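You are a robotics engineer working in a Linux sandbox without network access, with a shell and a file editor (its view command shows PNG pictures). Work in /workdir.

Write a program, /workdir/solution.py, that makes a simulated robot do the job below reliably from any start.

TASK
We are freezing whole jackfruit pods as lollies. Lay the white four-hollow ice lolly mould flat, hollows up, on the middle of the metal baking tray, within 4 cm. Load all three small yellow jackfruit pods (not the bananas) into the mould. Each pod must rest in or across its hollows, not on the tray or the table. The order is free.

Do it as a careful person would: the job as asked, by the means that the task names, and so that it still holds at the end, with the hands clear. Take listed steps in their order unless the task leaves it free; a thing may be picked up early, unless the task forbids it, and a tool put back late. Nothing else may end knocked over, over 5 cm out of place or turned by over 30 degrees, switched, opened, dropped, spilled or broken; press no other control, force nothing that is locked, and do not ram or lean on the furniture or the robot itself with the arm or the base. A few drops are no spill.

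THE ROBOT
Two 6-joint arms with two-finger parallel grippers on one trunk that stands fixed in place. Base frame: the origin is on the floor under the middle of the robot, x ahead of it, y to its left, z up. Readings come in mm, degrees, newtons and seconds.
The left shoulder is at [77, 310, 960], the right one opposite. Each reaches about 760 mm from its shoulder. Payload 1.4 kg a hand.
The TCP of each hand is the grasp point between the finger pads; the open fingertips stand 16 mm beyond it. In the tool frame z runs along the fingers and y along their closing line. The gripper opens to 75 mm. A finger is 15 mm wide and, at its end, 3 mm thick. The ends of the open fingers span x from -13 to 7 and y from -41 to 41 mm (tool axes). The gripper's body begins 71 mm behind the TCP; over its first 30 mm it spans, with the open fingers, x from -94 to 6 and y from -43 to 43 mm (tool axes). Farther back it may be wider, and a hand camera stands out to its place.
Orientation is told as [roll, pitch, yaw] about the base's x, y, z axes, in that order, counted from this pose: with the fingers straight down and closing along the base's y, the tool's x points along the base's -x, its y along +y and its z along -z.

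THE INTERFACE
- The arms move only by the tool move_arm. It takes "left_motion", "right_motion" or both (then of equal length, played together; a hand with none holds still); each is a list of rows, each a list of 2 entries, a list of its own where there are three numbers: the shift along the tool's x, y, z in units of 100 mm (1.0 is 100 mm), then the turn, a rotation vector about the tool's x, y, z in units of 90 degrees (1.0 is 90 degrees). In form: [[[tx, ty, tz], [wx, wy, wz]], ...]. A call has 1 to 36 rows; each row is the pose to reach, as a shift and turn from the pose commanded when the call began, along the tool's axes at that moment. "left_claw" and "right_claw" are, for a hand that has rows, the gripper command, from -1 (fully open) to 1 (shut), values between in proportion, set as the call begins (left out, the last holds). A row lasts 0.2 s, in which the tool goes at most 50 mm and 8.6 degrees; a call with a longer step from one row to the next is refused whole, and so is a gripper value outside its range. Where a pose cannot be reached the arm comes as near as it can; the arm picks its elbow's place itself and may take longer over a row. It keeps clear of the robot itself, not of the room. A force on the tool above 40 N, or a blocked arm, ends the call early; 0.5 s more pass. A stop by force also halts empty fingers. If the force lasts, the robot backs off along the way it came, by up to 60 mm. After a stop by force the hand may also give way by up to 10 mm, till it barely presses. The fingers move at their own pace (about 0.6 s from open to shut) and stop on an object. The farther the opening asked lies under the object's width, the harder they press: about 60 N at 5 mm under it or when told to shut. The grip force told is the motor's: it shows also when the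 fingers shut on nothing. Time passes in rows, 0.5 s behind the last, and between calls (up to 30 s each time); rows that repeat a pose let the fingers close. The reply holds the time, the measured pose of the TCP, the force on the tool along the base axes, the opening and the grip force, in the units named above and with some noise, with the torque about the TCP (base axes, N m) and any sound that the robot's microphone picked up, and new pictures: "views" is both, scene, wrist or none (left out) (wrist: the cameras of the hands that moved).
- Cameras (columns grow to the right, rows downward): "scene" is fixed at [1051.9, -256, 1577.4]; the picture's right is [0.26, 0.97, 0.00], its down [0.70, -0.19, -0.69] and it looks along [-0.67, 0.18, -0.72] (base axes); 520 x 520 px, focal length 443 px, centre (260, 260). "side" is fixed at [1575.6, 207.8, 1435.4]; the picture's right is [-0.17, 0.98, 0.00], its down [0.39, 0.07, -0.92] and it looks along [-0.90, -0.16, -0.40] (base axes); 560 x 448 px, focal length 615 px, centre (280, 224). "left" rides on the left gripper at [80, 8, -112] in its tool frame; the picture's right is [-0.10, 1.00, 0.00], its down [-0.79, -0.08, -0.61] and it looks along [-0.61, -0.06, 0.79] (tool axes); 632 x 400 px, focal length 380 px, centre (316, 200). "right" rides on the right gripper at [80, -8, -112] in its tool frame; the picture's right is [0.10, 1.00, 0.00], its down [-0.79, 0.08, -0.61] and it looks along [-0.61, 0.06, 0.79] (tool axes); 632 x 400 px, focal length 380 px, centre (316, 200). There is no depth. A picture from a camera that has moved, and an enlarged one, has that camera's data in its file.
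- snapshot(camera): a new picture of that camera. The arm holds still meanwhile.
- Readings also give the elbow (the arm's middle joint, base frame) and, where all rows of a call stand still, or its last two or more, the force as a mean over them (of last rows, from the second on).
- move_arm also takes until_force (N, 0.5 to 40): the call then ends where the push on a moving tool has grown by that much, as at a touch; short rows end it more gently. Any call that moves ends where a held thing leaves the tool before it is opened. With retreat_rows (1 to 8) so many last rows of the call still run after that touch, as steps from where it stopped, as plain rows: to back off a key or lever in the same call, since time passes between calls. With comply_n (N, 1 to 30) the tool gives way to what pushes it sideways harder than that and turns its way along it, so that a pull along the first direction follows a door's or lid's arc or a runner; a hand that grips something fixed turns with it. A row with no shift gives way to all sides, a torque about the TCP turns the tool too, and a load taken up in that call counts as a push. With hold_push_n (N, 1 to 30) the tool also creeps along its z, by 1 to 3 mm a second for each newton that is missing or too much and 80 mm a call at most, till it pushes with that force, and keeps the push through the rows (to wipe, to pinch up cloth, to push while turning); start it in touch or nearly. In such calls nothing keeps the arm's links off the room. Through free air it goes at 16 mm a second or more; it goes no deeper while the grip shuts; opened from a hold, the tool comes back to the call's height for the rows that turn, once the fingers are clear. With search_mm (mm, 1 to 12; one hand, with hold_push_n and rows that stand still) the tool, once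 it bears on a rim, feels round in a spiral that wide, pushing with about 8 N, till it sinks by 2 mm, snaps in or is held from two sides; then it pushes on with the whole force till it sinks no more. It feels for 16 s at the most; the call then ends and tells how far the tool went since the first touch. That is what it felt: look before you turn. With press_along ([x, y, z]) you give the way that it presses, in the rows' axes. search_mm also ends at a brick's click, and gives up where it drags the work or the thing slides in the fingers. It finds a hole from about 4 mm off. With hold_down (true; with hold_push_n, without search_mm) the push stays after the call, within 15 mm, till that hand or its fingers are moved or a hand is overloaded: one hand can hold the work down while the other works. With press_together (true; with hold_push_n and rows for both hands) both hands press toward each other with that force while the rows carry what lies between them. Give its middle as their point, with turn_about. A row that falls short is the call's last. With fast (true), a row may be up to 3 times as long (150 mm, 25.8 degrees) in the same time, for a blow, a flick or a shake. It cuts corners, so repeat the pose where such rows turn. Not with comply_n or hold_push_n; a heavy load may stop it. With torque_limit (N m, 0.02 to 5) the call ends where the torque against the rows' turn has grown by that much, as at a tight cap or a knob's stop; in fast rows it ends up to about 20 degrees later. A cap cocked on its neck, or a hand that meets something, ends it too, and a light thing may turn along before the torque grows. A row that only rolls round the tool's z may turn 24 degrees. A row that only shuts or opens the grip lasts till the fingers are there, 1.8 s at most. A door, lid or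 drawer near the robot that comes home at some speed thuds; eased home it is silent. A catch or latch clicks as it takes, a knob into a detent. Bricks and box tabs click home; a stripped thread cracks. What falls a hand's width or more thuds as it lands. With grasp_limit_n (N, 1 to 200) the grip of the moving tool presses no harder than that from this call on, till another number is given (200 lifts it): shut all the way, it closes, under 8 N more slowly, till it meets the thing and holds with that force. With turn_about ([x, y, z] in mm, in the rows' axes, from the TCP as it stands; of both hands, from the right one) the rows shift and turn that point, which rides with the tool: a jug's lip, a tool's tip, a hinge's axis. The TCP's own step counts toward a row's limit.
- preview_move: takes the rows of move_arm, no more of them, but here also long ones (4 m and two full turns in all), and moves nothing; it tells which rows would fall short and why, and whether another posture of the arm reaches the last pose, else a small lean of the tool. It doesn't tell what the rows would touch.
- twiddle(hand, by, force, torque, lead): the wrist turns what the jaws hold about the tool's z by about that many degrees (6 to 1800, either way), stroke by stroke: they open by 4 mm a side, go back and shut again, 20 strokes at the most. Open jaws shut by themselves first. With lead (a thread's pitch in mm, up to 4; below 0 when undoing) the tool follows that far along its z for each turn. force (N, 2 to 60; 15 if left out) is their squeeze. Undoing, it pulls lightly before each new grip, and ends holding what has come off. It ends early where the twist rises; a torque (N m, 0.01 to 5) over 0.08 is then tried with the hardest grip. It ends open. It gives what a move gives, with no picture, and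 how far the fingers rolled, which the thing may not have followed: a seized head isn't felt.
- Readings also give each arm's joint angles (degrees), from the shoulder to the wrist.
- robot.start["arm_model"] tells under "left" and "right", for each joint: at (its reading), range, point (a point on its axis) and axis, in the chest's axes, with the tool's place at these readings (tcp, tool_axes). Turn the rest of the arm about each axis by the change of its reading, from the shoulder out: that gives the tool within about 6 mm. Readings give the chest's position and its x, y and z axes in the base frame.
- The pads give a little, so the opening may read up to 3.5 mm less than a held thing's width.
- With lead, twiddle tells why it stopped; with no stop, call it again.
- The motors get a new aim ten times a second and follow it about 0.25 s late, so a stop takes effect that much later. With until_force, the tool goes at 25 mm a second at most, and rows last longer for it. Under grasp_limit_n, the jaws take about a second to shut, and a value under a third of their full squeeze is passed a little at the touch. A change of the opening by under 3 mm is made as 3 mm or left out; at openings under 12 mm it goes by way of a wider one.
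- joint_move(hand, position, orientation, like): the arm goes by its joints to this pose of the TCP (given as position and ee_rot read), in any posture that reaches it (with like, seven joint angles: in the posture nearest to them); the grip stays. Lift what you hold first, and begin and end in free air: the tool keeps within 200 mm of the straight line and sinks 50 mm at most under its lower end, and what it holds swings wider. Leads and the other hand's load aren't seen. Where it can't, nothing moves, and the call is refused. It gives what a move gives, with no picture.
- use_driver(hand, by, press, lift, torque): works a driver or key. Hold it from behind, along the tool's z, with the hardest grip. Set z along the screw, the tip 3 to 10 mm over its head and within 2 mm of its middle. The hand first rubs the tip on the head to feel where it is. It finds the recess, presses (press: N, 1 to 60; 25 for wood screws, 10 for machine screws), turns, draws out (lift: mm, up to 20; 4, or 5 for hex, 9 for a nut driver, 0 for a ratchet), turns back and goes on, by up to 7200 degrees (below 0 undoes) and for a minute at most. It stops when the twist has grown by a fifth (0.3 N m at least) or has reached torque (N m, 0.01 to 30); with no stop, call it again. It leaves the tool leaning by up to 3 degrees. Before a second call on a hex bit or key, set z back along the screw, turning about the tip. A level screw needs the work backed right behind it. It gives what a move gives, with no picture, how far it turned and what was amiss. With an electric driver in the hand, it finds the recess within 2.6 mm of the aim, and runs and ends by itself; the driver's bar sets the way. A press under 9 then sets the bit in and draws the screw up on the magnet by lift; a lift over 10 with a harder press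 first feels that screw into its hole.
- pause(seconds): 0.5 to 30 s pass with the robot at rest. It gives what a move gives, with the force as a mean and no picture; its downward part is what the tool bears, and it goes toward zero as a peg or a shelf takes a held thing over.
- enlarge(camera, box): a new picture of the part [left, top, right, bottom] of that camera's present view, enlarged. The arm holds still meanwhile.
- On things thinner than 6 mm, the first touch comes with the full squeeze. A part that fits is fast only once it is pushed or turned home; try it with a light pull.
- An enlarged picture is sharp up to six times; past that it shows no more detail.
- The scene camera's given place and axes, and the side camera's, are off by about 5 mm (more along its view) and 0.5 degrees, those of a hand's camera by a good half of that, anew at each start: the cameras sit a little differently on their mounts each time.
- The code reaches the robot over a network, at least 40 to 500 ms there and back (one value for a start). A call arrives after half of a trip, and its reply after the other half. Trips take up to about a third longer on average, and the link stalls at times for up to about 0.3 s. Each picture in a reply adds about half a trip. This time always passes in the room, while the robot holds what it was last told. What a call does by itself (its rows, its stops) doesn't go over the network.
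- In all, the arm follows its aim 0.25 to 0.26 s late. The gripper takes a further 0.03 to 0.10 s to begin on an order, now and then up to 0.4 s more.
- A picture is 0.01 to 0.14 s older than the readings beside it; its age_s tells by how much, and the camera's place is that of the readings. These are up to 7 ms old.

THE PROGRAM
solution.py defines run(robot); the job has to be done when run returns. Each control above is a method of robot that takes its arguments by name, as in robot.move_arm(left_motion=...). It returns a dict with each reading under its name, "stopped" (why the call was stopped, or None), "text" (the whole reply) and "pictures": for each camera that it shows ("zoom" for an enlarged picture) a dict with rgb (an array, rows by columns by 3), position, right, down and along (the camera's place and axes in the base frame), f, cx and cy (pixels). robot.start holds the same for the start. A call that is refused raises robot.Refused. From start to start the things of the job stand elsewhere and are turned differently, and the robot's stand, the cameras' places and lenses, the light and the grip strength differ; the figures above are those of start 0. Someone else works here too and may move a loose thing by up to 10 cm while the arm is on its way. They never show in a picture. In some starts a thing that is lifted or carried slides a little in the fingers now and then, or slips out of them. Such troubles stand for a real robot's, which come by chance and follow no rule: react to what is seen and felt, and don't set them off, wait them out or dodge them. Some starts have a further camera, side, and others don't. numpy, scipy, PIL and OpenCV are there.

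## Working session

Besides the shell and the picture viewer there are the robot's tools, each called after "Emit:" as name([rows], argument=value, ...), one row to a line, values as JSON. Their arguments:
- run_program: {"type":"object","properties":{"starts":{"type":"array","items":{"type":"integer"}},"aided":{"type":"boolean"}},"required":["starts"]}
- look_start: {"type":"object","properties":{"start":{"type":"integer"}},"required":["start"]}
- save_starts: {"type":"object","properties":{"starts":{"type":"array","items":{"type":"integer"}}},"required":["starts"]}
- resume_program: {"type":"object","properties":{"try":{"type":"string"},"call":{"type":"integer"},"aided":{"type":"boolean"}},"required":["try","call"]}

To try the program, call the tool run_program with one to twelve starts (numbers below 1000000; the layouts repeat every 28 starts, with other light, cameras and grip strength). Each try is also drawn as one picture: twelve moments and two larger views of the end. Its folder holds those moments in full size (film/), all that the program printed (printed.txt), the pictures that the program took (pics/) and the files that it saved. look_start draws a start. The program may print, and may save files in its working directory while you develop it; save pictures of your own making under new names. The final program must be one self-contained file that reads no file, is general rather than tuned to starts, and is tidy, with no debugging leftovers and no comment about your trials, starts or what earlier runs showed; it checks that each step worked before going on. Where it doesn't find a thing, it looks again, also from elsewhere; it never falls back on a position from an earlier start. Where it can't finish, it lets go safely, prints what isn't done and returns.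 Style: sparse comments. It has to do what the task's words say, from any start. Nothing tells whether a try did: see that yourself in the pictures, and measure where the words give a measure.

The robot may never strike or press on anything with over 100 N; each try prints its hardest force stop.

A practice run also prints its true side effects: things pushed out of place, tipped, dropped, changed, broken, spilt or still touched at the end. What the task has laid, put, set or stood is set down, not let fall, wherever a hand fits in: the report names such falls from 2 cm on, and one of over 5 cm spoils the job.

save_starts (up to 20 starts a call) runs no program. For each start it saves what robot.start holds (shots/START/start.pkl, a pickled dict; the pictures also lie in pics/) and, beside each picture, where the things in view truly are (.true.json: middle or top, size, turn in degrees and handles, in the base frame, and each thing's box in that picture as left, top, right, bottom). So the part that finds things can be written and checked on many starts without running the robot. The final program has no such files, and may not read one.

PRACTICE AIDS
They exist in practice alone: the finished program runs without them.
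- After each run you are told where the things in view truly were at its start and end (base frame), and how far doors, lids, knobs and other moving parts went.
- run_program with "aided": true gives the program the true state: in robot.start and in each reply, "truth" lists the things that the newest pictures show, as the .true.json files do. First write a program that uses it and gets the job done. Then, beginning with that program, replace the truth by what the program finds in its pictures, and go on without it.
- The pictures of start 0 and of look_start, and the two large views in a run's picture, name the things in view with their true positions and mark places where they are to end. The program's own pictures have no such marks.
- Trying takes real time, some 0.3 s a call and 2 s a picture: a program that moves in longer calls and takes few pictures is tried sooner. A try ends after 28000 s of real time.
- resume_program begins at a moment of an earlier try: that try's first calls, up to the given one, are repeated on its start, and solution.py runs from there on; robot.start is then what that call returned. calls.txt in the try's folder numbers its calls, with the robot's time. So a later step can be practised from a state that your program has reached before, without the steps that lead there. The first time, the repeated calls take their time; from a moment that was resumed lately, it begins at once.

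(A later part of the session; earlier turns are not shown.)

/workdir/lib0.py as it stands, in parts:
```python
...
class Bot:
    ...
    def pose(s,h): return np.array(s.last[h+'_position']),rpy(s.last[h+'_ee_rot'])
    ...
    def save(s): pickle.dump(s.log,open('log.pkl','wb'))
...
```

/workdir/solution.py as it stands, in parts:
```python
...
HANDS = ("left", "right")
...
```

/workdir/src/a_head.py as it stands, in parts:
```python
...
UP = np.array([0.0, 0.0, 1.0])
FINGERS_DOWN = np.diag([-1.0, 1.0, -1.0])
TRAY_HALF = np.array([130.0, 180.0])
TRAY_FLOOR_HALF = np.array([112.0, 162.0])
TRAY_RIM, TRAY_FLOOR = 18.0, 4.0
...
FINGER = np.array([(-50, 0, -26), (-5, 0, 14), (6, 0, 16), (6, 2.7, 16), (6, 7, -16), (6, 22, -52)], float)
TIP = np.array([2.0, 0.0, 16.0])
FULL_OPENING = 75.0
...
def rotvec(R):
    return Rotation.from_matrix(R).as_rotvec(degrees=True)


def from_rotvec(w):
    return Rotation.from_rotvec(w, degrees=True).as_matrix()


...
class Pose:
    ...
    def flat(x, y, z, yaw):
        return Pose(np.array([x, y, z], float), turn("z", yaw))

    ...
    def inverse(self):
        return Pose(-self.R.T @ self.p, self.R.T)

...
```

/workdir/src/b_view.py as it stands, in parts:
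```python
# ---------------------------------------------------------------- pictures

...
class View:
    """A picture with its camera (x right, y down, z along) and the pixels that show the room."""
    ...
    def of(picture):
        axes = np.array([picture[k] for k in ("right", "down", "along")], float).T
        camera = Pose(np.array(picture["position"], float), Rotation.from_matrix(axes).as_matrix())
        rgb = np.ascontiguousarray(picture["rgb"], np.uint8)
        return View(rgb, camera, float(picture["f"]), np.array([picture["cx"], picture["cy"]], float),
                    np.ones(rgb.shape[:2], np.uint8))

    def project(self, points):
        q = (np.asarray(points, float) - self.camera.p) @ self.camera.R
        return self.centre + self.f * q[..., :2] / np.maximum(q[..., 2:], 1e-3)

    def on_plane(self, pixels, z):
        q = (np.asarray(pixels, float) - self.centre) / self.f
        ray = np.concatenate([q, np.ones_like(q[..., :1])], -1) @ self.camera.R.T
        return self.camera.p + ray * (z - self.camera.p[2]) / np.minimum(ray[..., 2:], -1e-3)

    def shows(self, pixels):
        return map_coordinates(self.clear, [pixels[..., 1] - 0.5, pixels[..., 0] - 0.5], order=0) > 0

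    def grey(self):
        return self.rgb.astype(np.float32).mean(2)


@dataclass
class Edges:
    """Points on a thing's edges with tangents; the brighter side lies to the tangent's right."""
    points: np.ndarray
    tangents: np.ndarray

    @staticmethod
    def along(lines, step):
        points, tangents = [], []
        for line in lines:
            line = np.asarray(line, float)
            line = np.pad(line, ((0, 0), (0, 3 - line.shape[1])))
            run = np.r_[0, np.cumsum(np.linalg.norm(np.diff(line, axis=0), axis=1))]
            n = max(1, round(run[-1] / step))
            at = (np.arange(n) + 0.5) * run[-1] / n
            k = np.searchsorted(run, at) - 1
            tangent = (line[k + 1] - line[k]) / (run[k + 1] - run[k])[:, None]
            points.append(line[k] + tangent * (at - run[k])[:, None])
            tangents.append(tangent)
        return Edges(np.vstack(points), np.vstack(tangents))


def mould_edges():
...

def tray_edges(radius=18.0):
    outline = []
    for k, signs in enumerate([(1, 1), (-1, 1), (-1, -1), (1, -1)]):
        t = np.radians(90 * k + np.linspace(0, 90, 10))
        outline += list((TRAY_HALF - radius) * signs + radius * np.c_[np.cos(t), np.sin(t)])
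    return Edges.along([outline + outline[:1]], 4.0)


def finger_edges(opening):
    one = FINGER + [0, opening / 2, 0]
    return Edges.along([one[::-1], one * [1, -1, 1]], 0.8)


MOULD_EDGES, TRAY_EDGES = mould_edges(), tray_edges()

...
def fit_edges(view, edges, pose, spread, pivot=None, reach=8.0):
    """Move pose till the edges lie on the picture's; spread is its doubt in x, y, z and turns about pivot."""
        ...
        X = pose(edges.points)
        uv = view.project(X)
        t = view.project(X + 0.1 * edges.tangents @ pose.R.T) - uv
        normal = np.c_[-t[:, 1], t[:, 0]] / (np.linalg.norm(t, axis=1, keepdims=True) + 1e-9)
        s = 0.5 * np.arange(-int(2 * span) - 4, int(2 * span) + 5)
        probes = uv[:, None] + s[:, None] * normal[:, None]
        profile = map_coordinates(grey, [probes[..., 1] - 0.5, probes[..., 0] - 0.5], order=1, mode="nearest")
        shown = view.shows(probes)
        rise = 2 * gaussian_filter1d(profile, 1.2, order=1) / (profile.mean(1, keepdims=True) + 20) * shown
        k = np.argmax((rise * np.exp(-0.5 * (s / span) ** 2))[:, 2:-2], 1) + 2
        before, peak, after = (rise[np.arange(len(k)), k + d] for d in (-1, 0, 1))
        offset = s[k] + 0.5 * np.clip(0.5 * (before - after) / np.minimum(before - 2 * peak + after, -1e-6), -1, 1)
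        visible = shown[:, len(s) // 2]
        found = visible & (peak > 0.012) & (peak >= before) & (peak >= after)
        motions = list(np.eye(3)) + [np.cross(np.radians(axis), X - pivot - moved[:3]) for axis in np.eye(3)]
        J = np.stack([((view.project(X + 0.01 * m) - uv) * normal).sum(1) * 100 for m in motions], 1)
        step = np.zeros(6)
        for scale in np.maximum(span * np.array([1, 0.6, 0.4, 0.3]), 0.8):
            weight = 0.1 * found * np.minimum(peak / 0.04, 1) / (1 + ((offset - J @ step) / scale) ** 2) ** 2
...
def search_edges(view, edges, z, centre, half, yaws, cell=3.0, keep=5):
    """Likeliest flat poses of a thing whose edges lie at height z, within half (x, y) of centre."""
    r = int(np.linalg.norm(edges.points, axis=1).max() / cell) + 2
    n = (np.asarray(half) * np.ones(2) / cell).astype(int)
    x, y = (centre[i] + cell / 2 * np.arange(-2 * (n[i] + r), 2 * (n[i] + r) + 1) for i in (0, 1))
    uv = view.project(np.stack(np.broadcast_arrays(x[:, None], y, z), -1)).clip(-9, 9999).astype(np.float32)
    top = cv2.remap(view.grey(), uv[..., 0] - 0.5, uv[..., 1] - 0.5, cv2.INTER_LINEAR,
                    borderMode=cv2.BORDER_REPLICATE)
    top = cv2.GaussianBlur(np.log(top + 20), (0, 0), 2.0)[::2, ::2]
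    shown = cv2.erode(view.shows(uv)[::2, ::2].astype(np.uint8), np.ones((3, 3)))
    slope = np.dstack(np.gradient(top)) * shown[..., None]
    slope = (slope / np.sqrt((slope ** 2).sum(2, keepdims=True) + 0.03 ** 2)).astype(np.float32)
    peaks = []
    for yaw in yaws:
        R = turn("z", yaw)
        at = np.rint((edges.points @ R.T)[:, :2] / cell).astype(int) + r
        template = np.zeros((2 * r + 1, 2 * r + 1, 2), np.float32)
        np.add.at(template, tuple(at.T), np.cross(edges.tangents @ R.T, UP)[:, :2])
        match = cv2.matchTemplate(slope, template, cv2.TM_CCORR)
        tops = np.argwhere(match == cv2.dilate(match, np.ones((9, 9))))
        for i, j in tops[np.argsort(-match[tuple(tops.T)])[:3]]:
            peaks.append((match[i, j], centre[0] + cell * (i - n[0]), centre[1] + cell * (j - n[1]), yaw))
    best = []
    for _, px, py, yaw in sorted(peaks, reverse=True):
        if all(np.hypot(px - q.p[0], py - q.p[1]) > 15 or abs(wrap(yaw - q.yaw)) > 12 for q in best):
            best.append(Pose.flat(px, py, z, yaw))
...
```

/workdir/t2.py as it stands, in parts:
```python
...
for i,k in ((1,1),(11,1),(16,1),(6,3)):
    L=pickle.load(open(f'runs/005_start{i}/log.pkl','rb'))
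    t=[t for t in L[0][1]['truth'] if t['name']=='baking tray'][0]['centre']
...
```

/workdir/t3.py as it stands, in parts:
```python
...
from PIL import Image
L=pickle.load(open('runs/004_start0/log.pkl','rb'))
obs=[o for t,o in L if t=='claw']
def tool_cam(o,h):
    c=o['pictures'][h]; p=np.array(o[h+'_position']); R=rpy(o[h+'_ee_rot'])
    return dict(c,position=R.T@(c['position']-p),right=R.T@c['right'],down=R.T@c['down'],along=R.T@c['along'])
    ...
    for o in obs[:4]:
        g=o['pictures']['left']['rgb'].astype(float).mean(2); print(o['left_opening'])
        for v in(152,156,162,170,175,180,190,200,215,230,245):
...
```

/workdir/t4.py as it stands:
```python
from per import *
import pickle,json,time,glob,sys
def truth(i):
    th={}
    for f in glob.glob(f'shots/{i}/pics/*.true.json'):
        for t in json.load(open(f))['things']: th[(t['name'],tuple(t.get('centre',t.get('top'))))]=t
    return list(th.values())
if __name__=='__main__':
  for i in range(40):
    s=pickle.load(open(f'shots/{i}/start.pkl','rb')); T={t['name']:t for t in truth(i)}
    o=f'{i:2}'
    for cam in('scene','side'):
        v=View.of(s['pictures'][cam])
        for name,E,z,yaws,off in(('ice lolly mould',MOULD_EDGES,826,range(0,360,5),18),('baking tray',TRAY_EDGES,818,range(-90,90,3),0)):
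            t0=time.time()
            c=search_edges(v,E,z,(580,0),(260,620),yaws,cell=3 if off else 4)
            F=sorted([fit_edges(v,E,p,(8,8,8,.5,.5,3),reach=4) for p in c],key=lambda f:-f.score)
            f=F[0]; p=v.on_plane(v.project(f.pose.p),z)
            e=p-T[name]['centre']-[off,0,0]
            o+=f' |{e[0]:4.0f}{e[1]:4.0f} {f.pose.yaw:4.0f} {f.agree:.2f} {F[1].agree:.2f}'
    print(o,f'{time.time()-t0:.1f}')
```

View /workdir/v/a.png

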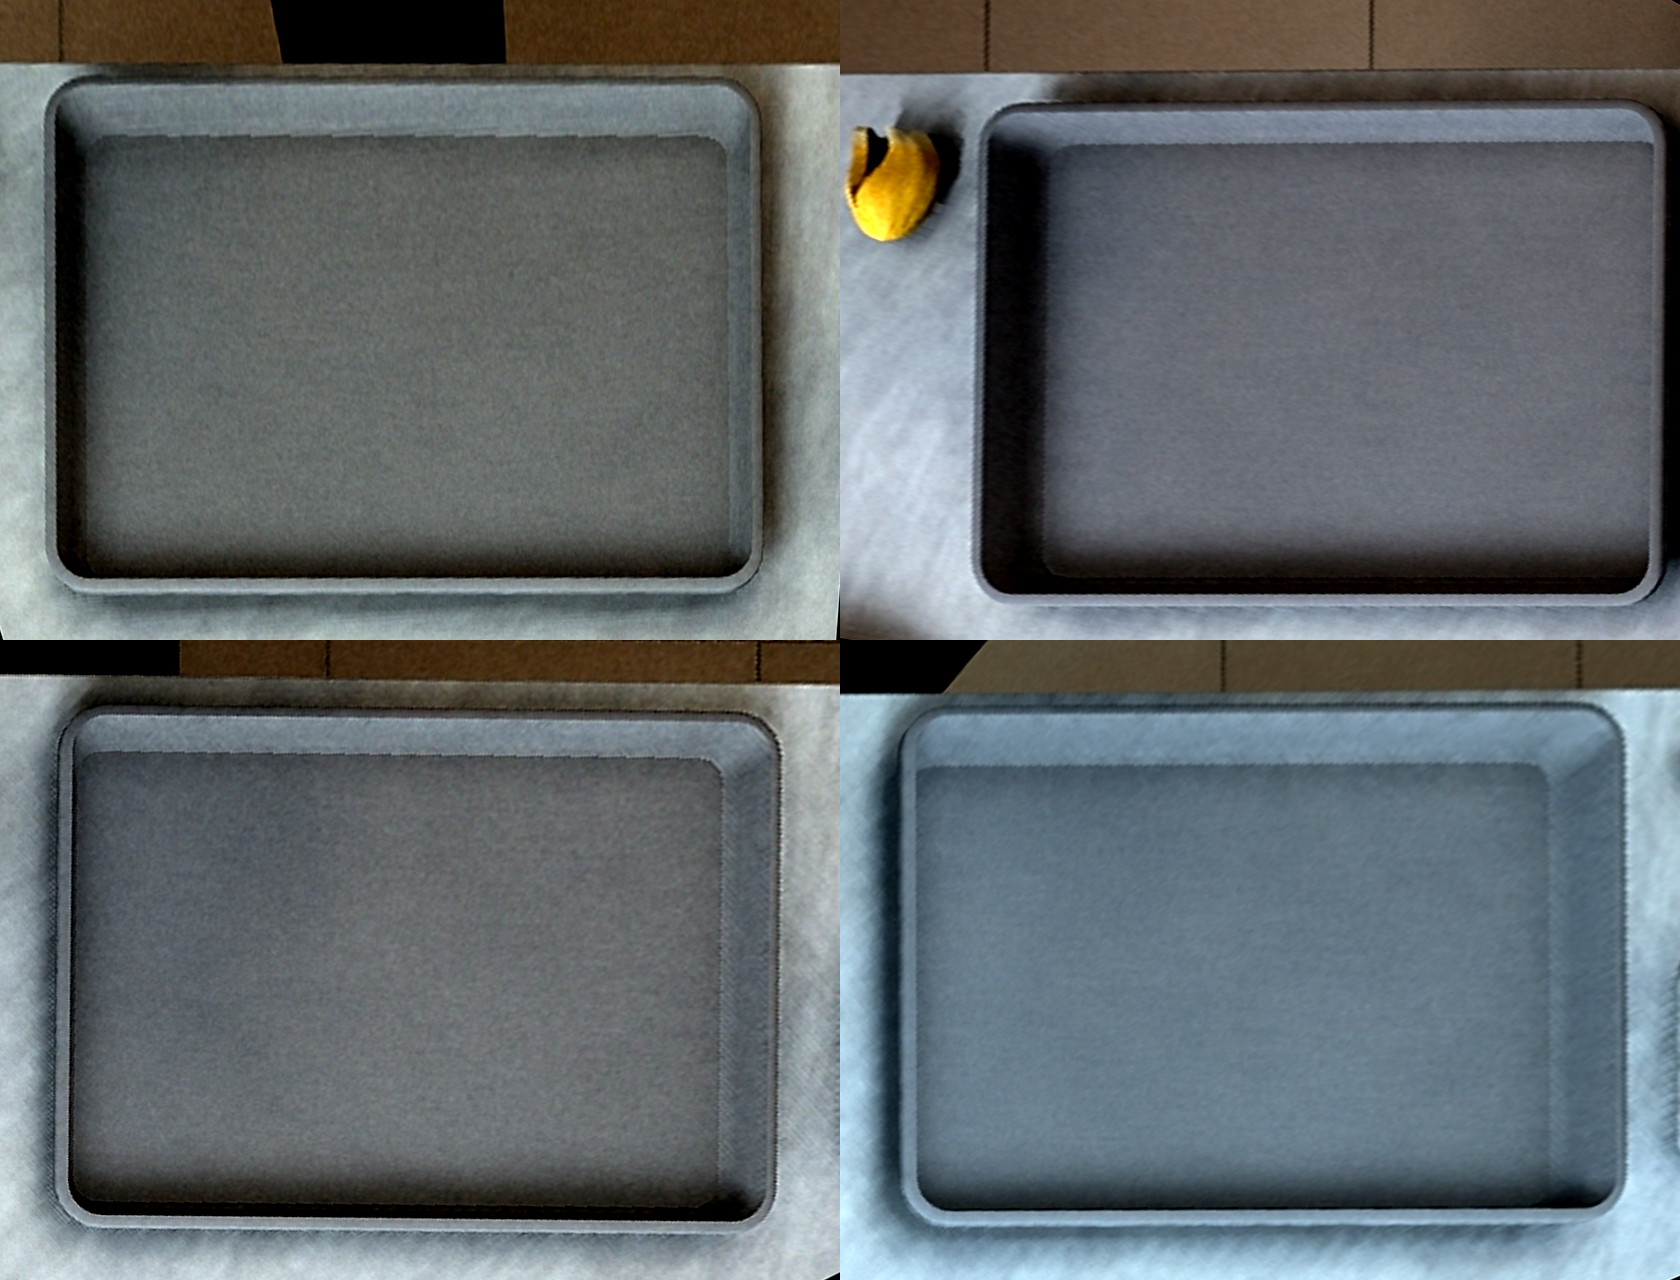

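```bash
cd /workdir; python3 - <<'E'
s=open('src/b_view.py').read()
s=s.replace('''    """Points on a thing's edges with tangents; the brighter side lies to the tangent's right."""
    points: np.ndarray
    tangents: np.ndarray

    @staticmethod
    def along(lines, step):''','''    """Points on a thing's edges with tangents; if sided, the brighter side lies to the tangent's right."""
    points: np.ndarray
    tangents: np.ndarray
    sided: bool

    @staticmethod
    def along(lines, step, sided=True):''')
s=s.replace("return Edges(np.vstack(points), np.vstack(tangents))","return Edges(np.vstack(points), np.vstack(tangents), sided)")
a=s.index('def tray_edges'); b=s.index('def finger_edges')
s=s[:a]+'''def rounded_box(half, radius, z):
    outline = []
    for k, signs in enumerate([(1, 1), (-1, 1), (-1, -1), (1, -1)]):
        t = np.radians(90 * k + np.linspace(0, 90, 10))
        corner = (half - radius) * signs + radius * np.c_[np.cos(t), np.sin(t)]
        outline += [(x, y, z) for x, y in corner]
    return outline + outline[:1]


def tray_edges(eye=None):
    """The rim's two edges and, given the eye's place in the tray's frame, the floor's where it shows."""
    inner = TRAY_HALF - 6.5
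    rim = Edges.along([rounded_box(TRAY_HALF, 20, -1.5), rounded_box(inner, 14, 0)], 4.0, sided=False)
    if eye is None:
        return rim
    floor = Edges.along([rounded_box(TRAY_FLOOR_HALF, 8, TRAY_FLOOR - TRAY_RIM)], 4.0)
    ray = eye - floor.points
    shown = (abs(floor.points - ray * floor.points[:, 2:] / ray[:, 2:])[:, :2] < inner - 5).all(1)
    return Edges(np.r_[rim.points, floor.points[shown]], np.r_[rim.tangents, floor.tangents[shown]], False)


'''+s[b:]
s=s.replace("MOULD_EDGES, TRAY_EDGES = mould_edges(), tray_edges()","MOULD_EDGES = mould_edges()")
s=s.replace('''+ 20) * shown
        k = np''','''+ 20) * shown
        rise = rise if edges.sided else abs(rise)
        k = np''')
s=s.replace('''    slope = (slope / np.sqrt((slope ** 2).sum(2, keepdims=True) + 0.03 ** 2)).astype(np.float32)
''','''    slope = directions(slope / np.sqrt((slope ** 2).sum(2, keepdims=True) + 0.03 ** 2)).astype(np.float32)
''')
s=s.replace("np.cross(edges.tangents @ R.T, UP)[:, :2])","directions(np.cross(edges.tangents @ R.T, UP)[:, :2]))")
s=s.replace('''of centre."""
    r = int''','''of centre."""
    def directions(g):
        return g if edges.sided else np.stack([g[..., 0] ** 2 - g[..., 1] ** 2, 2 * g[..., 0] * g[..., 1]], -1)

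    r = int''')
open('src/b_view.py','w').write(s)
s=open('src/a_head.py').read()
s=s.replace("[112.0, 162.0]","[112.5, 162.5]")
open('src/a_head.py','w').write(s)
E
cat src/a_head.py src/b_view.py > per.py
cat > t5.py <<'E'
from t4 import *
rows=[]
for i in range(40):
    s=pickle.load(open(f'shots/{i}/start.pkl','rb')); T={t['name']:t for t in truth(i)}
    o=f'{i:2}'
    for cam in('scene','side'):
        v=View.of(s['pictures'][cam])
        c=search_edges(v,tray_edges(),818,(580,0),(260,620),range(-90,90,2),cell=3,keep=6)
        F=sorted([fit_edges(v,tray_edges(p.inverse()(v.camera.p)),p,(8,8,8,.5,.5,3),reach=3) for p in c],key=lambda f:-f.score)
        f=F[0]; p=v.on_plane(v.project(f.pose.p),818)
        e=p-T['baking tray']['centre']
        o+=f' |{e[0]:4.0f}{e[1]:4.0f} {f.pose.yaw:3.0f} {f.agree:.2f} {F[1].agree:.2f}'
    rows.append(o)
for a,b in zip(rows[:20],rows[20:]): print(a,'   ',b)
E
python3 t5.py
cat > t6.py <<'E'
import per
from per import *
import pickle
def tool_view(o,h):
    v=View.of(o['pictures'][h]); tool=Pose(np.array(o[h+'_position']),Rotation.from_euler('xyz',o[h+'_ee_rot'],degrees=True).as_matrix()@FINGERS_DOWN)
    return replace(v,camera=tool.inverse()@v.camera)
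if __name__=='__main__':
    # edge samples from clean pictures, then bundle fit of the outline
    obs=[]
    L=pickle.load(open('runs/004_start0/log.pkl','rb'))
    obs+=[(('0','left'),tool_view(o,'left'),o['left_opening']) for t,o in L if t=='claw'][:4]
    for i in(1,2,3,6,11,16,19,20):
        L=pickle.load(open(f'runs/005_start{i}/log.pkl','rb'))
        for h,k in(('right',3),('left',1)):
            o=[o for t,o in L if t=='view_'+h][k]; obs.append(((i,h),tool_view(o,h),75.))
    keys=sorted({k for k,_,_ in obs},key=str); D=[]
    for k,v,op in obs:
        F=[fit_edges(v,finger_edges(op),Pose(np.array([dx,dy,0.])),(3,3,3,.3,.3,.3),pivot=v.camera.p,reach=10) for dx in(-3,3) for dy in(-3,3)]
        f=max(F,key=lambda f:f.score); print(k,np.round(f.pose.p,1),round(f.agree,2),end='; ')
        E=finger_edges(op); X=f.pose(E.points); uv=v.project(X); t=v.project(X+.1*E.tangents)-uv; n=np.c_[-t[:,1],t[:,0]]; n/=np.linalg.norm(n,axis=1)[:,None]
        s=np.arange(-8,8.01,.25); P=uv[:,None]+s[:,None]*n[:,None]
        pr=map_coordinates(v.grey(),[P[...,1]-.5,P[...,0]-.5],order=1); d=gaussian_filter1d(pr,3,order=1)
        q=uv+s[d.argmax(1)][:,None]*n; ok=(d.max(1)>2)&(uv[:,1]<300)
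        D.append((keys.index(k),v,op,q[ok],np.sign(E.points[ok,1]),f.pose))
    def outline(x):
        F=FINGER.copy(); F[0,2]+=x[0]; F[1,[0,2]]+=x[1:3]; F[2,0]+=x[3]; F[3,0]+=x[3]; F[3,1]+=x[4]; F[4]+=x[5:8]; F[5,:2]+=x[8:10]; F[0,1]+=x[10]; F[1:3,1]+=x[11]; return F
    def res(x):
        F=outline(x); c=x[12:].reshape(-1,6); r=[(c/[2,2,2,.3,.3,.3]).ravel()*2,x[:12]*.3]
        for k,v,op,q,sg,_ in D:
            R=from_rotvec(c[k,3:])
            for g in(1,-1):
                uv=v.project(((F+[0,op/2,0])*[1,g,1]-v.camera.p)@R.T+v.camera.p+c[k,:3]); p=q[sg==g][:,None]; a=uv[:-1]; d=uv[1:]-a
                t=np.clip(((p-a)*d).sum(-1)/(d*d).sum(-1),0,1); r.append(np.linalg.norm(p-a-t[...,None]*d,axis=-1).min(1))
        return np.concatenate(r)
    x0=np.zeros(12+6*len(keys))
    for k,v,op,q,sg,P in D: x0[12+6*k:15+6*k]=P.p
    r=least_squares(res,x0,loss='soft_l1',f_scale=.7,max_nfev=40)
    print('\n',np.round(outline(r.x),1).tolist(),np.median(abs(r.fun))); c=r.x[12:].reshape(-1,6); print(c.mean(0).round(2),c.std(0).round(2))
E
python3 t6.py
```

```text
 0 |  -8   7   0 0.58 0.43 |  10  -1  -0 0.61 0.51     20 | -11   5   1 0.64 0.52 | -10  -9  -0 0.64 0.54
 1 |   6  -9   0 0.68 0.58 |   1   4  -0 0.77 0.58     21 | -11   5  -0 0.60 0.38 |   7  -3  -0 0.61 0.50
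 2 |-258 259   0 0.49 0.47 | -11  -3   0 0.69 0.58     22 |  -4  12   0 0.60 0.42 |   1   3  -0 0.74 0.61
 3 |   7  -0   0 0.60 0.42 |   1   8   0 0.65 0.47     23 |   1  -6   0 0.53 0.45 |   4  -4  -0 0.73 0.51
 4 |  -6 -15   0 0.67 0.49 |   2  -0  -0 0.72 0.56     24 | -13  -1   0 0.65 0.57 |   1   3  -0 0.72 0.47
 5 |  -6  10   0 0.59 0.43 |  -3   8  -1 0.69 0.63     25 |  -3  -3   0 0.54 0.42 |  12   5  -0 0.71 0.61
 6 |  -1  -3  -1 0.56 0.40 |   1   3   0 0.70 0.54     26 |   7   2  -0 0.69 0.59 |   4  -6  -0 0.75 0.67
 7 |  14   1  -0 0.63 0.59 |   0  -6  -0 0.75 0.50     27 |   8  10  -1 0.42 0.37 |  -1   1  -0 0.73 0.61
 8 | -10  -3   1 0.61 0.51 |  -3  -8  -0 0.71 0.62     28 |  -6  18  -0 0.61 0.45 |  -2  -4  -0 0.65 0.56
 9 |   8   8  -0 0.67 0.51 |  -3  -2  -1 0.60 0.59     29 |  -4  22  -0 0.60 0.44 |   2   2  -0 0.72 0.61
10 |   2 -10   1 0.66 0.37 |  -1   7   0 0.56 0.43     30 |   8 -13   0 0.68 0.48 |  -3   2  -0 0.73 0.59
11 |  55-423 -91 0.48 0.36 |  -7  -8   0 0.61 0.59     31 |  -7   8  -0 0.66 0.47 |  14  13   0 0.61 0.47
12 |   2  26   0 0.53 0.48 |  -7   1  -0 0.59 0.47     32 |   6  13  -0 0.59 0.43 |  -8  -5   0 0.68 0.52
13 |  -1  -1   1 0.69 0.60 |  -9  11  -0 0.77 0.65     33 |  -0  -7   0 0.53 0.43 |  -1   3   0 0.64 0.53
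14 |   5   4  -0 0.62 0.48 |   6  15   0 0.64 0.54     34 |  -8   0  -0 0.54 0.44 |  -9  -6  -0 0.59 0.54
15 |   2  -5   0 0.60 0.46 |  -2 -14  -0 0.63 0.37     35 |   7  -1  -0 0.69 0.63 |  -3   7  -0 0.58 0.52
16 |   4  -0  -1 0.60 0.42 |  -3  13  -0 0.63 0.49     36 |  -2   8  -0 0.53 0.44 |   1  -5  -0 0.69 0.41
17 |  -8   9  -0 0.48 0.43 |  -1  -2  -0 0.57 0.53     37 |   1   5  -0 0.63 0.51 |  -1  -4  -0 0.70 0.57
18 |  -2  15  -0 0.60 0.41 |  -8   4  -0 0.72 0.64     38 |  -4  20   0 0.54 0.42 |   0  -0   0 0.59 0.51
19 |  25   6   1 0.38 0.35 |  -2  -1   0 0.71 0.61     39 |  -3  -1  -0 0.66 0.42 |  12   0   0 0.66 0.59
('0', 'left') [-0.2  0.4 -1.5] 0.43; ('0', 'left') [-0.   0.5 -1.6] 0.44; ('0', 'left') [ 0.3  0.4 -1.6] 0.44; ('0', 'left') [ 0.5  0.5 -1. ] 0.46; (1, 'right') [2.  0.6 0.7] 0.39; (1, 'left') [0.6 0.4 1.6] 0.45; (2, 'right') [-1.7 -1.   1.2] 0.43; (2, 'left') [ 6.8 -2.1  0.5] 0.39; (3, 'right') [3.9 0.1 1.4] 0.38; (3, 'left') [ 1.2 -3.   2.8] 0.43; (6, 'right') [ 5.1  0.7 -1. ] 0.39; (6, 'left') [ 3.2 -2.2  0.7] 0.45; (11, 'right') [ 4.6 -0.2 -2.3] 0.42; (11, 'left') [ 3.1 -4.3 -1.6] 0.47; (16, 'right') [ 2.4 -0.7 -1.2] 0.38; (16, 'left') [-1.7  0.9 -1.7] 0.5; (19, 'right') [ 6.8  0.  -2.9] 0.42; (19, 'left') [ 1.3 -2.7  5.5] 0.43; (20, 'right') [5.7 1.3 1. ] 0.36; (20, 'left') [ 0.9 -3.2 -1.4] 0.43; 
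 [[-50.0, 1.9, -34.7], [-7.3, 0.1, 14.9], [6.5, 0.1, 16.0], [6.5, 2.7, 16.0], [6.3, 7.6, -10.7], [6.7, 24.6, -52.0]] 0.15337535658137405
[ 0.24 -0.69 -1.06  0.03 -0.01  0.05] [2.65 1.65 2.48 0.11 0.14 0.11]
```

```bash
cd /workdir; python3 - <<'E'
s=open('src/a_head.py').read()
import re
s=re.sub(r"FINGER = np.array\(.*\n","FINGER = np.array([(-50, 1.9, -34.7), (-7.3, 0.1, 14.9), (6.5, 0.1, 16), (6.5, 2.7, 16), (6.3, 7.6, -10.7),\n                   (6.7, 24.6, -52)])\n",s)
s=s.replace("TIP = np.array([2.0, 0.0, 16.0])","TIP = np.array([0.0, 0.0, 16.0])")
open('src/a_head.py','w').write(s)
s=open('src/b_view.py').read()
s=s.replace('''        return self.rgb.astype(np.float32).mean(2)
''','''        return self.rgb.astype(np.float32).mean(2)

    def balanced(self):
        """The colours, scaled so that the worktop comes out as (1, 1, 1)."""
        rgb = cv2.GaussianBlur(self.rgb.astype(np.float32), (0, 0), 0.8) + 1
        sample = rgb[::4, ::4][self.clear[::4, ::4] > 0]
        sample = sample[sample.mean(1) >= np.median(sample.mean(1))]
        blueness = sample[:, 2] / sample[:, 0]
        return rgb / np.median(sample[blueness >= np.percentile(blueness, 60)], axis=0)

    def greys_only(self):
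        """The view without the floor, the black robot and coloured things."""
        rgb = self.balanced()
        other = (rgb[..., 0] > 1.25 * rgb[..., 2] + 0.02) | (rgb.mean(2) < 0.3)
        other = cv2.morphologyEx(other.astype(np.uint8), cv2.MORPH_OPEN, np.ones((3, 3)))
        return replace(self, clear=self.clear & (1 - cv2.dilate(other, np.ones((5, 5)))))
''')
s=s.replace("+ 0.03 ** 2))","+ 0.02 ** 2))")
open('src/b_view.py','w').write(s)
E
cat src/a_head.py src/b_view.py > per.py
sed -i "s/v=View.of(s\['pictures'\]\[cam\])/v=View.of(s['pictures'][cam]).greys_only()/" t5.py; python3 t5.py
cat > t7.py <<'E'
from t4 import *
from PIL import Image
ims=[]
for i in(1,2,3,6,11,16,19,20):
    L=pickle.load(open(f'runs/005_start{i}/log.pkl','rb')); T={t['name']:np.array(t.get('centre',0)) for t in L[0][1]['truth']}
    o=f'{i:2}'
    for k in(1,3):
        v=View.of(L[k][1]['pictures']['zoom']).greys_only()
        c=search_edges(v,tray_edges(),818,T['baking tray'],60,range(-10,11,2),cell=2,keep=3)
        F=sorted([fit_edges(v,tray_edges(p.inverse()(v.camera.p)),p,(8,8,8,.5,.5,3),reach=5) for p in c],key=lambda f:-f.score)
        f=F[0]; e=v.on_plane(v.project(f.pose.p),818)-T['baking tray']
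        o+=f' |{e[0]:4.0f}{e[1]:4.0f} {f.pose.yaw:3.0f} {f.agree:.2f} {F[1].agree:.2f} {f.seen:.2f}'
        if k==1: ims.append(v.rgb*(v.clear[...,None]*.7+.3))
        v=View.of(L[k+1][1]['pictures']['zoom'])
        c=search_edges(v,MOULD_EDGES,826,T['ice lolly mould'],60,[-5,0,5,175,180,185],cell=2,keep=3)
        F=sorted([fit_edges(v,MOULD_EDGES,p,(8,8,8,.5,.5,3),reach=6) for p in c],key=lambda f:-f.score)
        f=F[0]; e=v.on_plane(v.project(f.pose.p),826)-T['ice lolly mould']-[18,0,0]
        o+=f' |{e[0]:4.0f}{e[1]:4.0f} {f.pose.yaw:3.0f} {f.agree:.2f} {F[1].agree:.2f} {f.seen:.2f}'
    print(o)
E
python3 t7.py
```

```text
 0 |  -8   7   0 0.63 0.46 |  15  -0  -0 0.62 0.56     20 | -11   6   1 0.66 0.46 |  -9  19   0 0.54 0.48
 1 |   6  -9   0 0.74 0.66 |   1   4  -0 0.78 0.53     21 | -11   5  -0 0.65 0.38 |   7  -4  -0 0.62 0.51
 2 |   8  -4   0 0.55 0.41 | -11  15   0 0.61 0.42     22 |  -4  12   0 0.60 0.42 |   1  33  -0 0.64 0.52
 3 |   7  -3  -0 0.70 0.65 |   2   8   0 0.64 0.43     23 |   1  -7   0 0.56 0.47 |   4  -3  -0 0.76 0.48
 4 |  -6   3   0 0.62 0.49 |   2  -0  -0 0.78 0.49     24 | -13  22   0 0.59 0.45 |   2   3  -0 0.75 0.48
 5 |  -7  16   1 0.59 0.36 |  -3   8  -1 0.71 0.63     25 |  -3   3   0 0.50 0.42 |  11  52   1 0.53 0.52
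 6 |  -1  -3  -1 0.62 0.40 |   1   3   0 0.72 0.41     26 |   7   2  -0 0.74 0.69 |   4  28   0 0.66 0.48
 7 |  14   1  -0 0.72 0.69 |   1  -6  -0 0.75 0.50     27 |   8  11  -1 0.42 0.43 |  -1  33   0 0.64 0.49
 8 | -10  -2   1 0.67 0.60 |  -3  33  -0 0.71 0.46     28 |  -6  27  -0 0.58 0.48 |  -2  -1   0 0.68 0.54
 9 |   8   2  -0 0.82 0.51 |  -3   0   0 0.55 0.44     29 |  -5   2  -0 0.68 0.62 |   2  37   0 0.64 0.45
10 |   2  -3   1 0.61 0.47 |  -0   5   0 0.56 0.52     30 |   8 -13   0 0.74 0.43 |  -3   2  -0 0.82 0.48
11 |  17  68   1 0.37 0.40 |  -7  -9   0 0.72 0.48     31 |  -7   8  -0 0.69 0.47 |  19  55   0 0.53 0.51
12 |   2  25   0 0.56 0.46 |  -7   1  -0 0.61 0.41     32 |   6  13  -0 0.59 0.43 |  -7  -5   0 0.72 0.56
13 |  -0  -1   1 0.74 0.66 |  -9  11  -0 0.81 0.48     33 |  -0  -7   0 0.54 0.48 |  -1  18   0 0.61 0.51
14 |   5   6  -0 0.63 0.54 |  10  13  -0 0.64 0.56     34 |  -7   0  -0 0.56 0.45 |  -8  -7  -0 0.58 0.54
15 |   2  -5   0 0.67 0.42 |  -2 -14  -0 0.68 0.57     35 |   7  -1  -0 0.74 0.67 |  -3   9  -0 0.63 0.51
16 |   4  -0  -1 0.62 0.48 |  -3  10  -0 0.68 0.51     36 |  -2   9   0 0.54 0.46 |   1  -5  -0 0.78 0.41
17 |  -8  11   0 0.55 0.44 |  -1  52   0 0.42 0.45     37 |   1   5  -0 0.66 0.45 |  -1  36   0 0.64 0.47
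18 |  -2  15  -0 0.62 0.38 |  -8   4  -0 0.73 0.46     38 |  -4   4   0 0.65 0.63 |   0  -3   0 0.65 0.53
19 |   3  18  -0 0.48 0.38 |  -2  26   0 0.63 0.50     39 |  -3  -1  -0 0.71 0.40 |  12  -1  -0 0.71 0.60
 1 |   6  -3   0 0.61 0.40 0.95 |   6 -10   0 0.79 0.58 1.00 |   0   4  -0 0.61 0.45 0.98 |   1   5  -0 0.71 0.49 1.00
 2 |  11   3   1 0.48 0.46 0.90 |   9  -6   1 0.53 0.39 1.00 | -11  -3   0 0.60 0.46 0.99 | -12   2   0 0.76 0.40 1.00
 3 |   6   0   0 0.63 0.43 0.97 |   9  -7  -0 0.73 0.59 1.00 |   1   6   0 0.51 0.40 0.97 |   1   4  -0 0.75 0.54 1.00
 6 |   0  -6  -0 0.53 0.40 0.99 |   5 -10  -0 0.83 0.40 1.00 |   1   3   0 0.62 0.42 0.99 |  -0   5   0 0.71 0.50 1.00
11 |  19  36   0 0.58 0.41 0.79 |  15  16  -1 0.55 0.33 0.95 |  -7  -9   0 0.63 0.52 0.97 |  -8  -5   0 0.74 0.59 1.00
16 |   4   4  -0 0.55 0.49 0.88 |  11  -1   1 0.51 0.37 1.00 |  -3  12  -0 0.61 0.46 0.88 |  -1   6  -0 0.74 0.51 1.00
19 |   9   6  -0 0.46 0.35 0.93 |   5   1  -0 0.82 0.40 1.00 |  -3  -2  -0 0.74 0.45 0.80 |  -3  -0   0 0.78 0.42 1.00
20 | -12  12   0 0.51 0.36 0.89 | -15   3   0 0.78 0.41 1.00 | -10 -11  -0 0.66 0.48 0.96 |  -7  -5  -0 0.71 0.56 1.00
```

```bash
cd /workdir; cat > t8.py <<'E'
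from t6 import *
from PIL import Image
def tool_of(o,h): return Pose(np.array(o[h+'_position']),Rotation.from_euler('xyz',o[h+'_ee_rot'],degrees=True).as_matrix()@FINGERS_DOWN)
def mount(o,h):
    v=tool_view(o,h)
    F=[fit_edges(v,finger_edges(o[h+'_opening']),Pose(np.array([dx,dy,dz*1.])),(4,4,4,.1,.1,.1),pivot=v.camera.p,reach=12) for dx,dy,dz in[(0,0,0),(5,0,-4),(-5,0,4)]]
    return max(F,key=lambda f:f.score)
def hand_view(o,h,m):
    v=tool_view(o,h); v=replace(v,camera=m.inverse()@v.camera); cl=np.ones_like(v.clear); op=o[h+'_opening']
    for g in(1,-1):
        P=np.r_[FINGER,[[7,26,-70],[7,0,-75],[-94,0,-70]]]
        cv2.fillPoly(cl,[np.rint(v.project((P+[0,op/2,0])*[1,g,1])).astype(np.int32)],0)
    cv2.fillPoly(cl,[np.rint(v.project([[7,-75,-66],[7,75,-66],[7,75,-100],[7,-75,-100]])).astype(np.int32)],0)
    return replace(v,camera=tool_of(o,h)@v.camera,clear=cv2.erode(cl,np.ones((9,9))))
if __name__=='__main__':
  ims=[]
  for i in(1,2,3,6,11,16,19,20):
    L=pickle.load(open(f'runs/005_start{i}/log.pkl','rb')); T={t['name']:t for t in L[0][1]['truth']}
    for h in HANDS:
        V=[o for t,o in L if t=='view_'+h]; M=[mount(o,h) for o in [L[0][1]]+V]; m=max(M,key=lambda f:f.score)
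        print(i,h,np.round(m.pose.p,1),'agree',[round(f.agree,2) for f in M],'sd',np.std([f.pose.p for f in M],0).round(2))
        for o in V:
            T.update({t['name']:t for t in o['truth']})
            v=hand_view(o,h,m.pose); tool=tool_of(o,h)
            mo=T['ice lolly mould']; MP=Pose.flat(*mo['centre'][:2],826,mo['yaw']+90)@Pose(np.array([18.,0,0])); TP=Pose.flat(*T['baking tray']['centre'][:2],818,0)
            E=MOULD_EDGES;P=MP
            if v.shows(v.project(MP(E.points))).mean()<.3: P=TP;E=tray_edges(P.inverse()(v.camera.p))
            if v.shows(v.project(P(E.points))).mean()<.25: continue
            F=[]
            for w in product((-3,0,3),(-4,-2,0,2),(0,)):
                R=from_rotvec(w); F.append(fit_edges(v,E,Pose(R@(P.p-tool.p)+tool.p,R@P.R),(6,6,6,4,4,4),pivot=tool.p,reach=14))
            f=max(F,key=lambda f:f.score); C=P@f.pose.inverse()
            print('   ','M' if P is MP else 'T',tool.p.round(),np.round(o[h+'_ee_rot'][1:]),'d',(C(tool.p)-tool.p).round(1),'w',rotvec(C.R).round(1),f'{f.agree:.2f} {f.seen:.2f}')
E
python3 t8.py > v/t8.txt; cat v/t8.txt | tr -s ' '
```

```text
1 left [-1.6 0.2 -0.1] agree [0.71, 0.71, 0.8, 0.68, 0.73, 0.8] sd [0.33 0.61 0.24]
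 M [461. 400. 904.] [-0. 0.] d [-0.4 0.2 1.4] w [ 1.1 -2.2 -1. ] 0.89 0.60
 M [549. 401. 865.] [-24. 0.] d [-2.4 2.5 4.7] w [ 1.4 -2. -0.5] 0.83 0.94
 T [417. 330. 869.] [-25. -90.] d [2.2 3.7 2.5] w [ 1.5 -3.1 -1. ] 0.60 0.67
 T [511. 170. 880.] [-25. 0.] d [ 0.9 -2.3 0.9] w [ 0.1 -3.4 -0.9] 0.64 0.35
1 right [-1.6 1.4 2.2] agree [0.76, 0.86, 0.83, 0.85, 0.74, 0.85] sd [0.19 0.16 0.17]
 T [ 429. -187. 859.] [-25. 0.] d [ 1.5 -4.4 -4.3] w [ 0.5 2.8 -0.1] 0.70 0.27
 T [412. -11. 909.] [-3. 0.] d [-0.3 -2.5 3.3] w [-2.2 3. -0.9] 0.53 0.41
 T [530. -10. 875.] [-28. 0.] d [ 0.5 -3.2 -2.3] w [-0.9 4.2 -0.5] 0.65 0.33
2 left [ 3.8 -1.5 -0.6] agree [0.73, 0.73, 0.79, 0.81, 0.82, 0.79] sd [0.51 0.42 0.29]
 M [513. 300. 907.] [-4. 0.] d [-1.3 2.3 -0.1] w [-0.7 3.1 2.2] 0.88 0.55
 M [599. 301. 865.] [-24. 0.] d [-1.9 1.5 -6.1] w [-1.3 3.5 1.6] 0.82 0.82
 T [468. 230. 868.] [-25. -90.] d [-1.8 -0.2 0.8] w [0.2 4.1 1.7] 0.68 0.60
 T [561. 70. 880.] [-25. 0.] d [-2.9 2.3 -2. ] w [1.8 3.9 3.9] 0.50 0.32
2 right [-4.4 -0.9 0.5] agree [0.87, 0.85, 0.85, 0.86, 0.8, 0.84] sd [0.17 0.15 0.18]
 T [ 482. -288. 858.] [-25. 0.] d [1.2 0.8 2.7] w [ 0.4 -1.3 -0. ] 0.67 0.33
 T [ 460. -110. 907.] [-3. -0.] d [-1.1 1.3 -1.1] w [ 0.5 -2. -0.1] 0.69 0.59
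 T [ 581. -111. 880.] [-25. -0.] d [2.4 1.2 0.4] w [ 0.8 -1.5 0.7] 0.69 0.38
3 left [-1.7 -3.1 1.7] agree [0.85, 0.75, 0.83, 0.63, 0.67, 0.84] sd [0.59 0.33 0.33]
 M [411. 400. 902.] [0. 0.] d [-0.1 2.3 0.6] w [-2. -2.8 -1.3] 0.88 0.59
 M [501. 400. 863.] [-25. 0.] d [-1.5 4.1 4.8] w [-0.9 -2.5 -2.6] 0.81 0.93
 T [366. 329. 870.] [-25. -90.] d [3. 0.5 4.2] w [-2. -3.8 -1.3] 0.61 0.72
 T [461. 169. 879.] [-25. 0.] d [-0.1 -0. 0.5] w [-2. -2.3 -2.8] 0.58 0.34
3 right [1.4 0.2 0.7] agree [0.82, 0.83, 0.81, 0.81, 0.75, 0.86] sd [0.14 0.18 0.17]
 T [ 380. -186. 858.] [-25. 0.] d [ 1.5 -1.9 -0.3] w [ 0.2 0.6 -0.4] 0.69 0.28
 T [360. -10. 909.] [-0. 0.] d [-0.1 0.1 0.3] w [-1.3 0.2 -1.1] 0.56 0.45
 T [479. -10. 878.] [-25. 0.] d [-0.6 -2.3 -2. ] w [-0. 0.3 0.1] 0.71 0.34
6 left [ 1. -2.4 -0.6] agree [0.76, 0.87, 0.86, 0.83, 0.81] sd [0.5 0.1 0.29]
 M [562. 201. 904.] [-18. 0.] d [-1.6 -0.6 4.1] w [ 0.9 -3.4 -5.6] 0.89 0.80
 M [653. 201. 867.] [-34. -0.] d [-4.5 -0.5 7.1] w [ 2.6 -3.2 -5.2] 0.83 0.91
 T [519. 128. 870.] [-25. -90.] d [18.5 0.2 -5.7] w [-1.2 -1. -4.9] 0.39 0.66
6 right [ 3. 0.5 -3.1] agree [0.68, 0.82, 0.74, 0.78, 0.7, 0.8] sd [0.18 0.17 0.23]
 T [ 530. -387. 860.] [-25. 0.] d [2. 1.6 1.9] w [-0.7 -1.7 2.2] 0.61 0.33
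 T [ 511. -210. 910.] [-6. -0.] d [-2.1 0.7 0.1] w [ 0.2 -2. 2.4] 0.60 0.59
 T [ 630. -210. 879.] [-31. -0.] d [ 1.7 -0.1 2. ] w [-0.7 -1.4 2.8] 0.63 0.37
11 left [ 0.9 -4. -3. ] agree [0.76, 0.71, 0.76, 0.73, 0.73, 0.77] sd [0.11 0.58 0.21]
 M [460. 351. 903.] [1. 0.] d [-0. -0. 0.6] w [-0.6 3.3 0.7] 0.92 0.56
 M [551. 350. 868.] [-25. 0.] d [-0.4 0.6 -6.4] w [-0.6 5.1 0.8] 0.58 0.86
 T [417. 280. 870.] [-25. -90.] d [-0.7 3.7 0.2] w [-0.1 3.7 0.4] 0.67 0.63
 T [509. 120. 878.] [-25. -0.] d [-1.5 2.2 -1. ] w [3. 4.3 2.9] 0.58 0.31
11 right [ 2.5 -0.1 -3.2] agree [0.82, 0.8, 0.79, 0.8, 0.78, 0.85] sd [0.12 0.16 0.17]
 T [ 431. -236. 858.] [-25. 0.] d [-2. 4.2 3.3] w [ 2.6 -3.5 -0.3] 0.53 0.37
 T [410. -59. 908.] [-0. 0.] d [-4.7 4.4 -3.2] w [ 3.6 -2.5 -0.5] 0.52 0.62
 T [530. -60. 878.] [-25. -0.] d [0.2 2.2 0.6] w [ 3.4 -2.2 1. ] 0.67 0.36
16 left [-3.9 0.6 -3. ] agree [0.84, 0.75, 0.82, 0.82, 0.81, 0.79] sd [0.66 0.22 0.31]
 M [463. 300. 903.] [-0. 0.] d [-0.2 0.3 0.6] w [ 1.3 -3.5 1.1] 0.91 0.59
 M [548. 300. 864.] [-24. -0.] d [-1.5 -0.9 6.1] w [ 0.6 -3.3 1.7] 0.83 0.94
 T [417. 230. 870.] [-25. -90.] d [-1.2 3.5 3.2] w [ 1.5 -3.3 0.9] 0.64 0.69
 T [511. 69. 881.] [-25. 0.] d [ 2. -4.4 3. ] w [-1.3 -4.3 0.7] 0.66 0.36
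16 right [-0.3 -0.4 -2.4] agree [0.84, 0.82, 0.81, 0.76, 0.75, 0.8] sd [0.2 0.19 0.13]
 T [ 430. -286. 859.] [-25. 0.] d [2.5 1.2 4.3] w [-1.4 -3. 0.7] 0.62 0.33
 T [ 412. -110. 911.] [-0. -0.] d [-1.8 4.2 -0.3] w [-0.2 -3.6 0.9] 0.39 0.62
 T [ 530. -111. 877.] [-25. 0.] d [0.8 3.1 3.5] w [-0.4 -3.6 1.8] 0.65 0.37
19 left [-0.5 -2.8 4.3] agree [0.7, 0.8, 0.75, 0.75, 0.76, 0.78] sd [0.54 0.49 0.31]
 M [561. 350. 906.] [-15. 0.] d [-3.2 -1.4 -2.6] w [-0.2 2.7 1.9] 0.90 0.65
 M [650. 350. 866.] [-34. 0.] d [-2.7 -2. -6.7] w [-0.7 2.8 2.1] 0.84 0.90
 T [517. 280. 869.] [-25. -90.] d [-1. 2.7 -2.3] w [0.7 3.5 1.3] 0.68 0.61
 T [608. 121. 878.] [-31. 0.] d [-0.2 1.2 0.6] w [0.8 3.4 2.3] 0.67 0.34
19 right [ 4.2 0.1 -4.7] agree [0.69, 0.83, 0.79, 0.78, 0.74, 0.83] sd [0.14 0.23 0.25]
 T [ 529. -237. 857.] [-25. -0.] d [1.2 0.2 2.7] w [-0.8 -0.6 -0.7] 0.61 0.27
 T [510. -60. 908.] [-18. 0.] d [-0.5 2.4 0.1] w [-0.7 -1.6 -0.3] 0.62 0.59
 T [632. -60. 872.] [-43. -0.] d [ 7.8 -0.2 -1.6] w [-0.4 -0.8 -0.5] 0.67 0.37
20 left [-1.4 -3.5 -3.3] agree [0.84, 0.77, 0.67, 0.78, 0.68, 0.82] sd [0.27 0.68 0.16]
 M [412. 300. 904.] [-0. 0.] d [-0.6 0.2 1.3] w [-0.4 0.6 -3.4] 0.91 0.59
 M [500. 300. 863.] [-24. 0.] d [-1.2 1.5 -0.5] w [ 1.2 0.9 -3.9] 0.85 0.68
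 T [368. 230. 868.] [-25. -90.] d [1.7 0.4 1.3] w [-0.3 -0.9 -3.6] 0.63 0.66
 M [460. 70. 879.] [-25. 0.] d [-0.6 1.5 -0.7] w [ 2.7 1.3 -3. ] 0.67 0.38
20 right [2.9 1.6 0.3] agree [0.82, 0.84, 0.82, 0.83, 0.78, 0.83] sd [0.18 0.14 0.11]
 T [ 380. -286. 858.] [-25. 0.] d [-1.6 0.8 2.3] w [ 0.7 -0.6 -2.1] 0.63 0.29
 T [ 360. -108. 909.] [ 0. -0.] d [1.6 3.6 1. ] w [-0.1 -0.7 -1.9] 0.51 0.46
 T [ 479. -109. 877.] [-25. 0.] d [-0.2 1.4 0.5] w [ 1.3 -1.1 -0.9] 0.65 0.34
```

```bash
cd /workdir; cat > t9.py <<'E'
from t8 import *
def yel(v):
    b=v.balanced(); r,g,bl=b[...,0],b[...,1],b[...,2]
    return (g-bl)/(r+.05), g/r, r
ims=[]
def add(v,box=None):
    c,hue,r=yel(v)
    m=(c>.3)&(r>.25)
    out=np.dstack([np.clip(c,0,1)*255,np.clip((hue-.5)*2,0,1)*255*m,np.clip(r/2,0,1)*255*m]).astype(np.uint8)
    ims.append(np.vstack([cv2.resize(x,(470,330),interpolation=cv2.INTER_AREA) for x in(v.rgb,out)]))
    n,lab,st,ce=cv2.connectedComponentsWithStats(m.astype(np.uint8))
    print([(tuple(ce[k].astype(int).tolist()),int(st[k,4]),*[round(float(np.percentile(x[lab==k],75)),2) for x in(c,hue,r)]) for k in range(1,n) if st[k,4]>60])
L=pickle.load(open('runs/003_start0/log.pkl','rb')); add(View.of([o for t,o in L if t=='view'][0]['pictures']['left']))
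for i,h,k in((16,'right',0),(11,'right',1),(6,'left',3)):
    L=pickle.load(open(f'runs/005_start{i}/log.pkl','rb')); add(View.of([o for t,o in L if t=='view_'+h][k]['pictures'][h]))
for i,c in((20,'scene'),(35,'side'),(7,'side'),(35,'left')): add(View.of(pickle.load(open(f'shots/{i}/start.pkl','rb'))['pictures'][c]))
Image.fromarray(np.vstack([np.hstack(ims[:4]),np.hstack(ims[4:])])).save('v/a.png')
E
python3 t9.py
```

```text
[((178, 72), 2070, 0.47, 0.81, 1.6), ((610, 283), 1447, 0.44, 0.81, 1.1)]
[((384, 26), 2033, 0.35, 0.74, 0.76), ((305, 162), 3796, 0.48, 0.78, 1.27), ((145, 169), 2737, 0.47, 0.78, 1.0)]
[((305, 79), 5155, 0.46, 0.78, 1.15), ((75, 57), 329, 0.37, 0.76, 0.4), ((111, 102), 3511, 0.47, 0.76, 0.9)]
[((279, 71), 4916, 0.49, 0.8, 1.78), ((383, 297), 467, 0.48, 0.79, 1.51)]
[((359, 276), 253, 0.49, 0.82, 1.38), ((122, 313), 270, 0.5, 0.81, 1.28), ((74, 325), 282, 0.5, 0.8, 1.34), ((457, 408), 4880, 0.39, 0.74, 0.98), ((466, 494), 4088, 0.91, 1.21, 0.48)]
[((551, 166), 142, 0.41, 0.82, 1.22), ((384, 214), 201, 0.5, 0.81, 1.59), ((277, 345), 808, 0.51, 0.8, 1.39), ((254, 392), 1171, 0.51, 0.8, 1.48)]
[((372, 243), 162, 0.49, 0.81, 1.4), ((542, 272), 449, 0.36, 0.77, 1.07), ((205, 313), 292, 0.5, 0.81, 1.31), ((168, 334), 380, 0.51, 0.8, 1.35)]
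[((157, 101), 581, 0.34, 0.8, 0.65), ((11, 202), 578, 0.44, 0.8, 1.47)]
```

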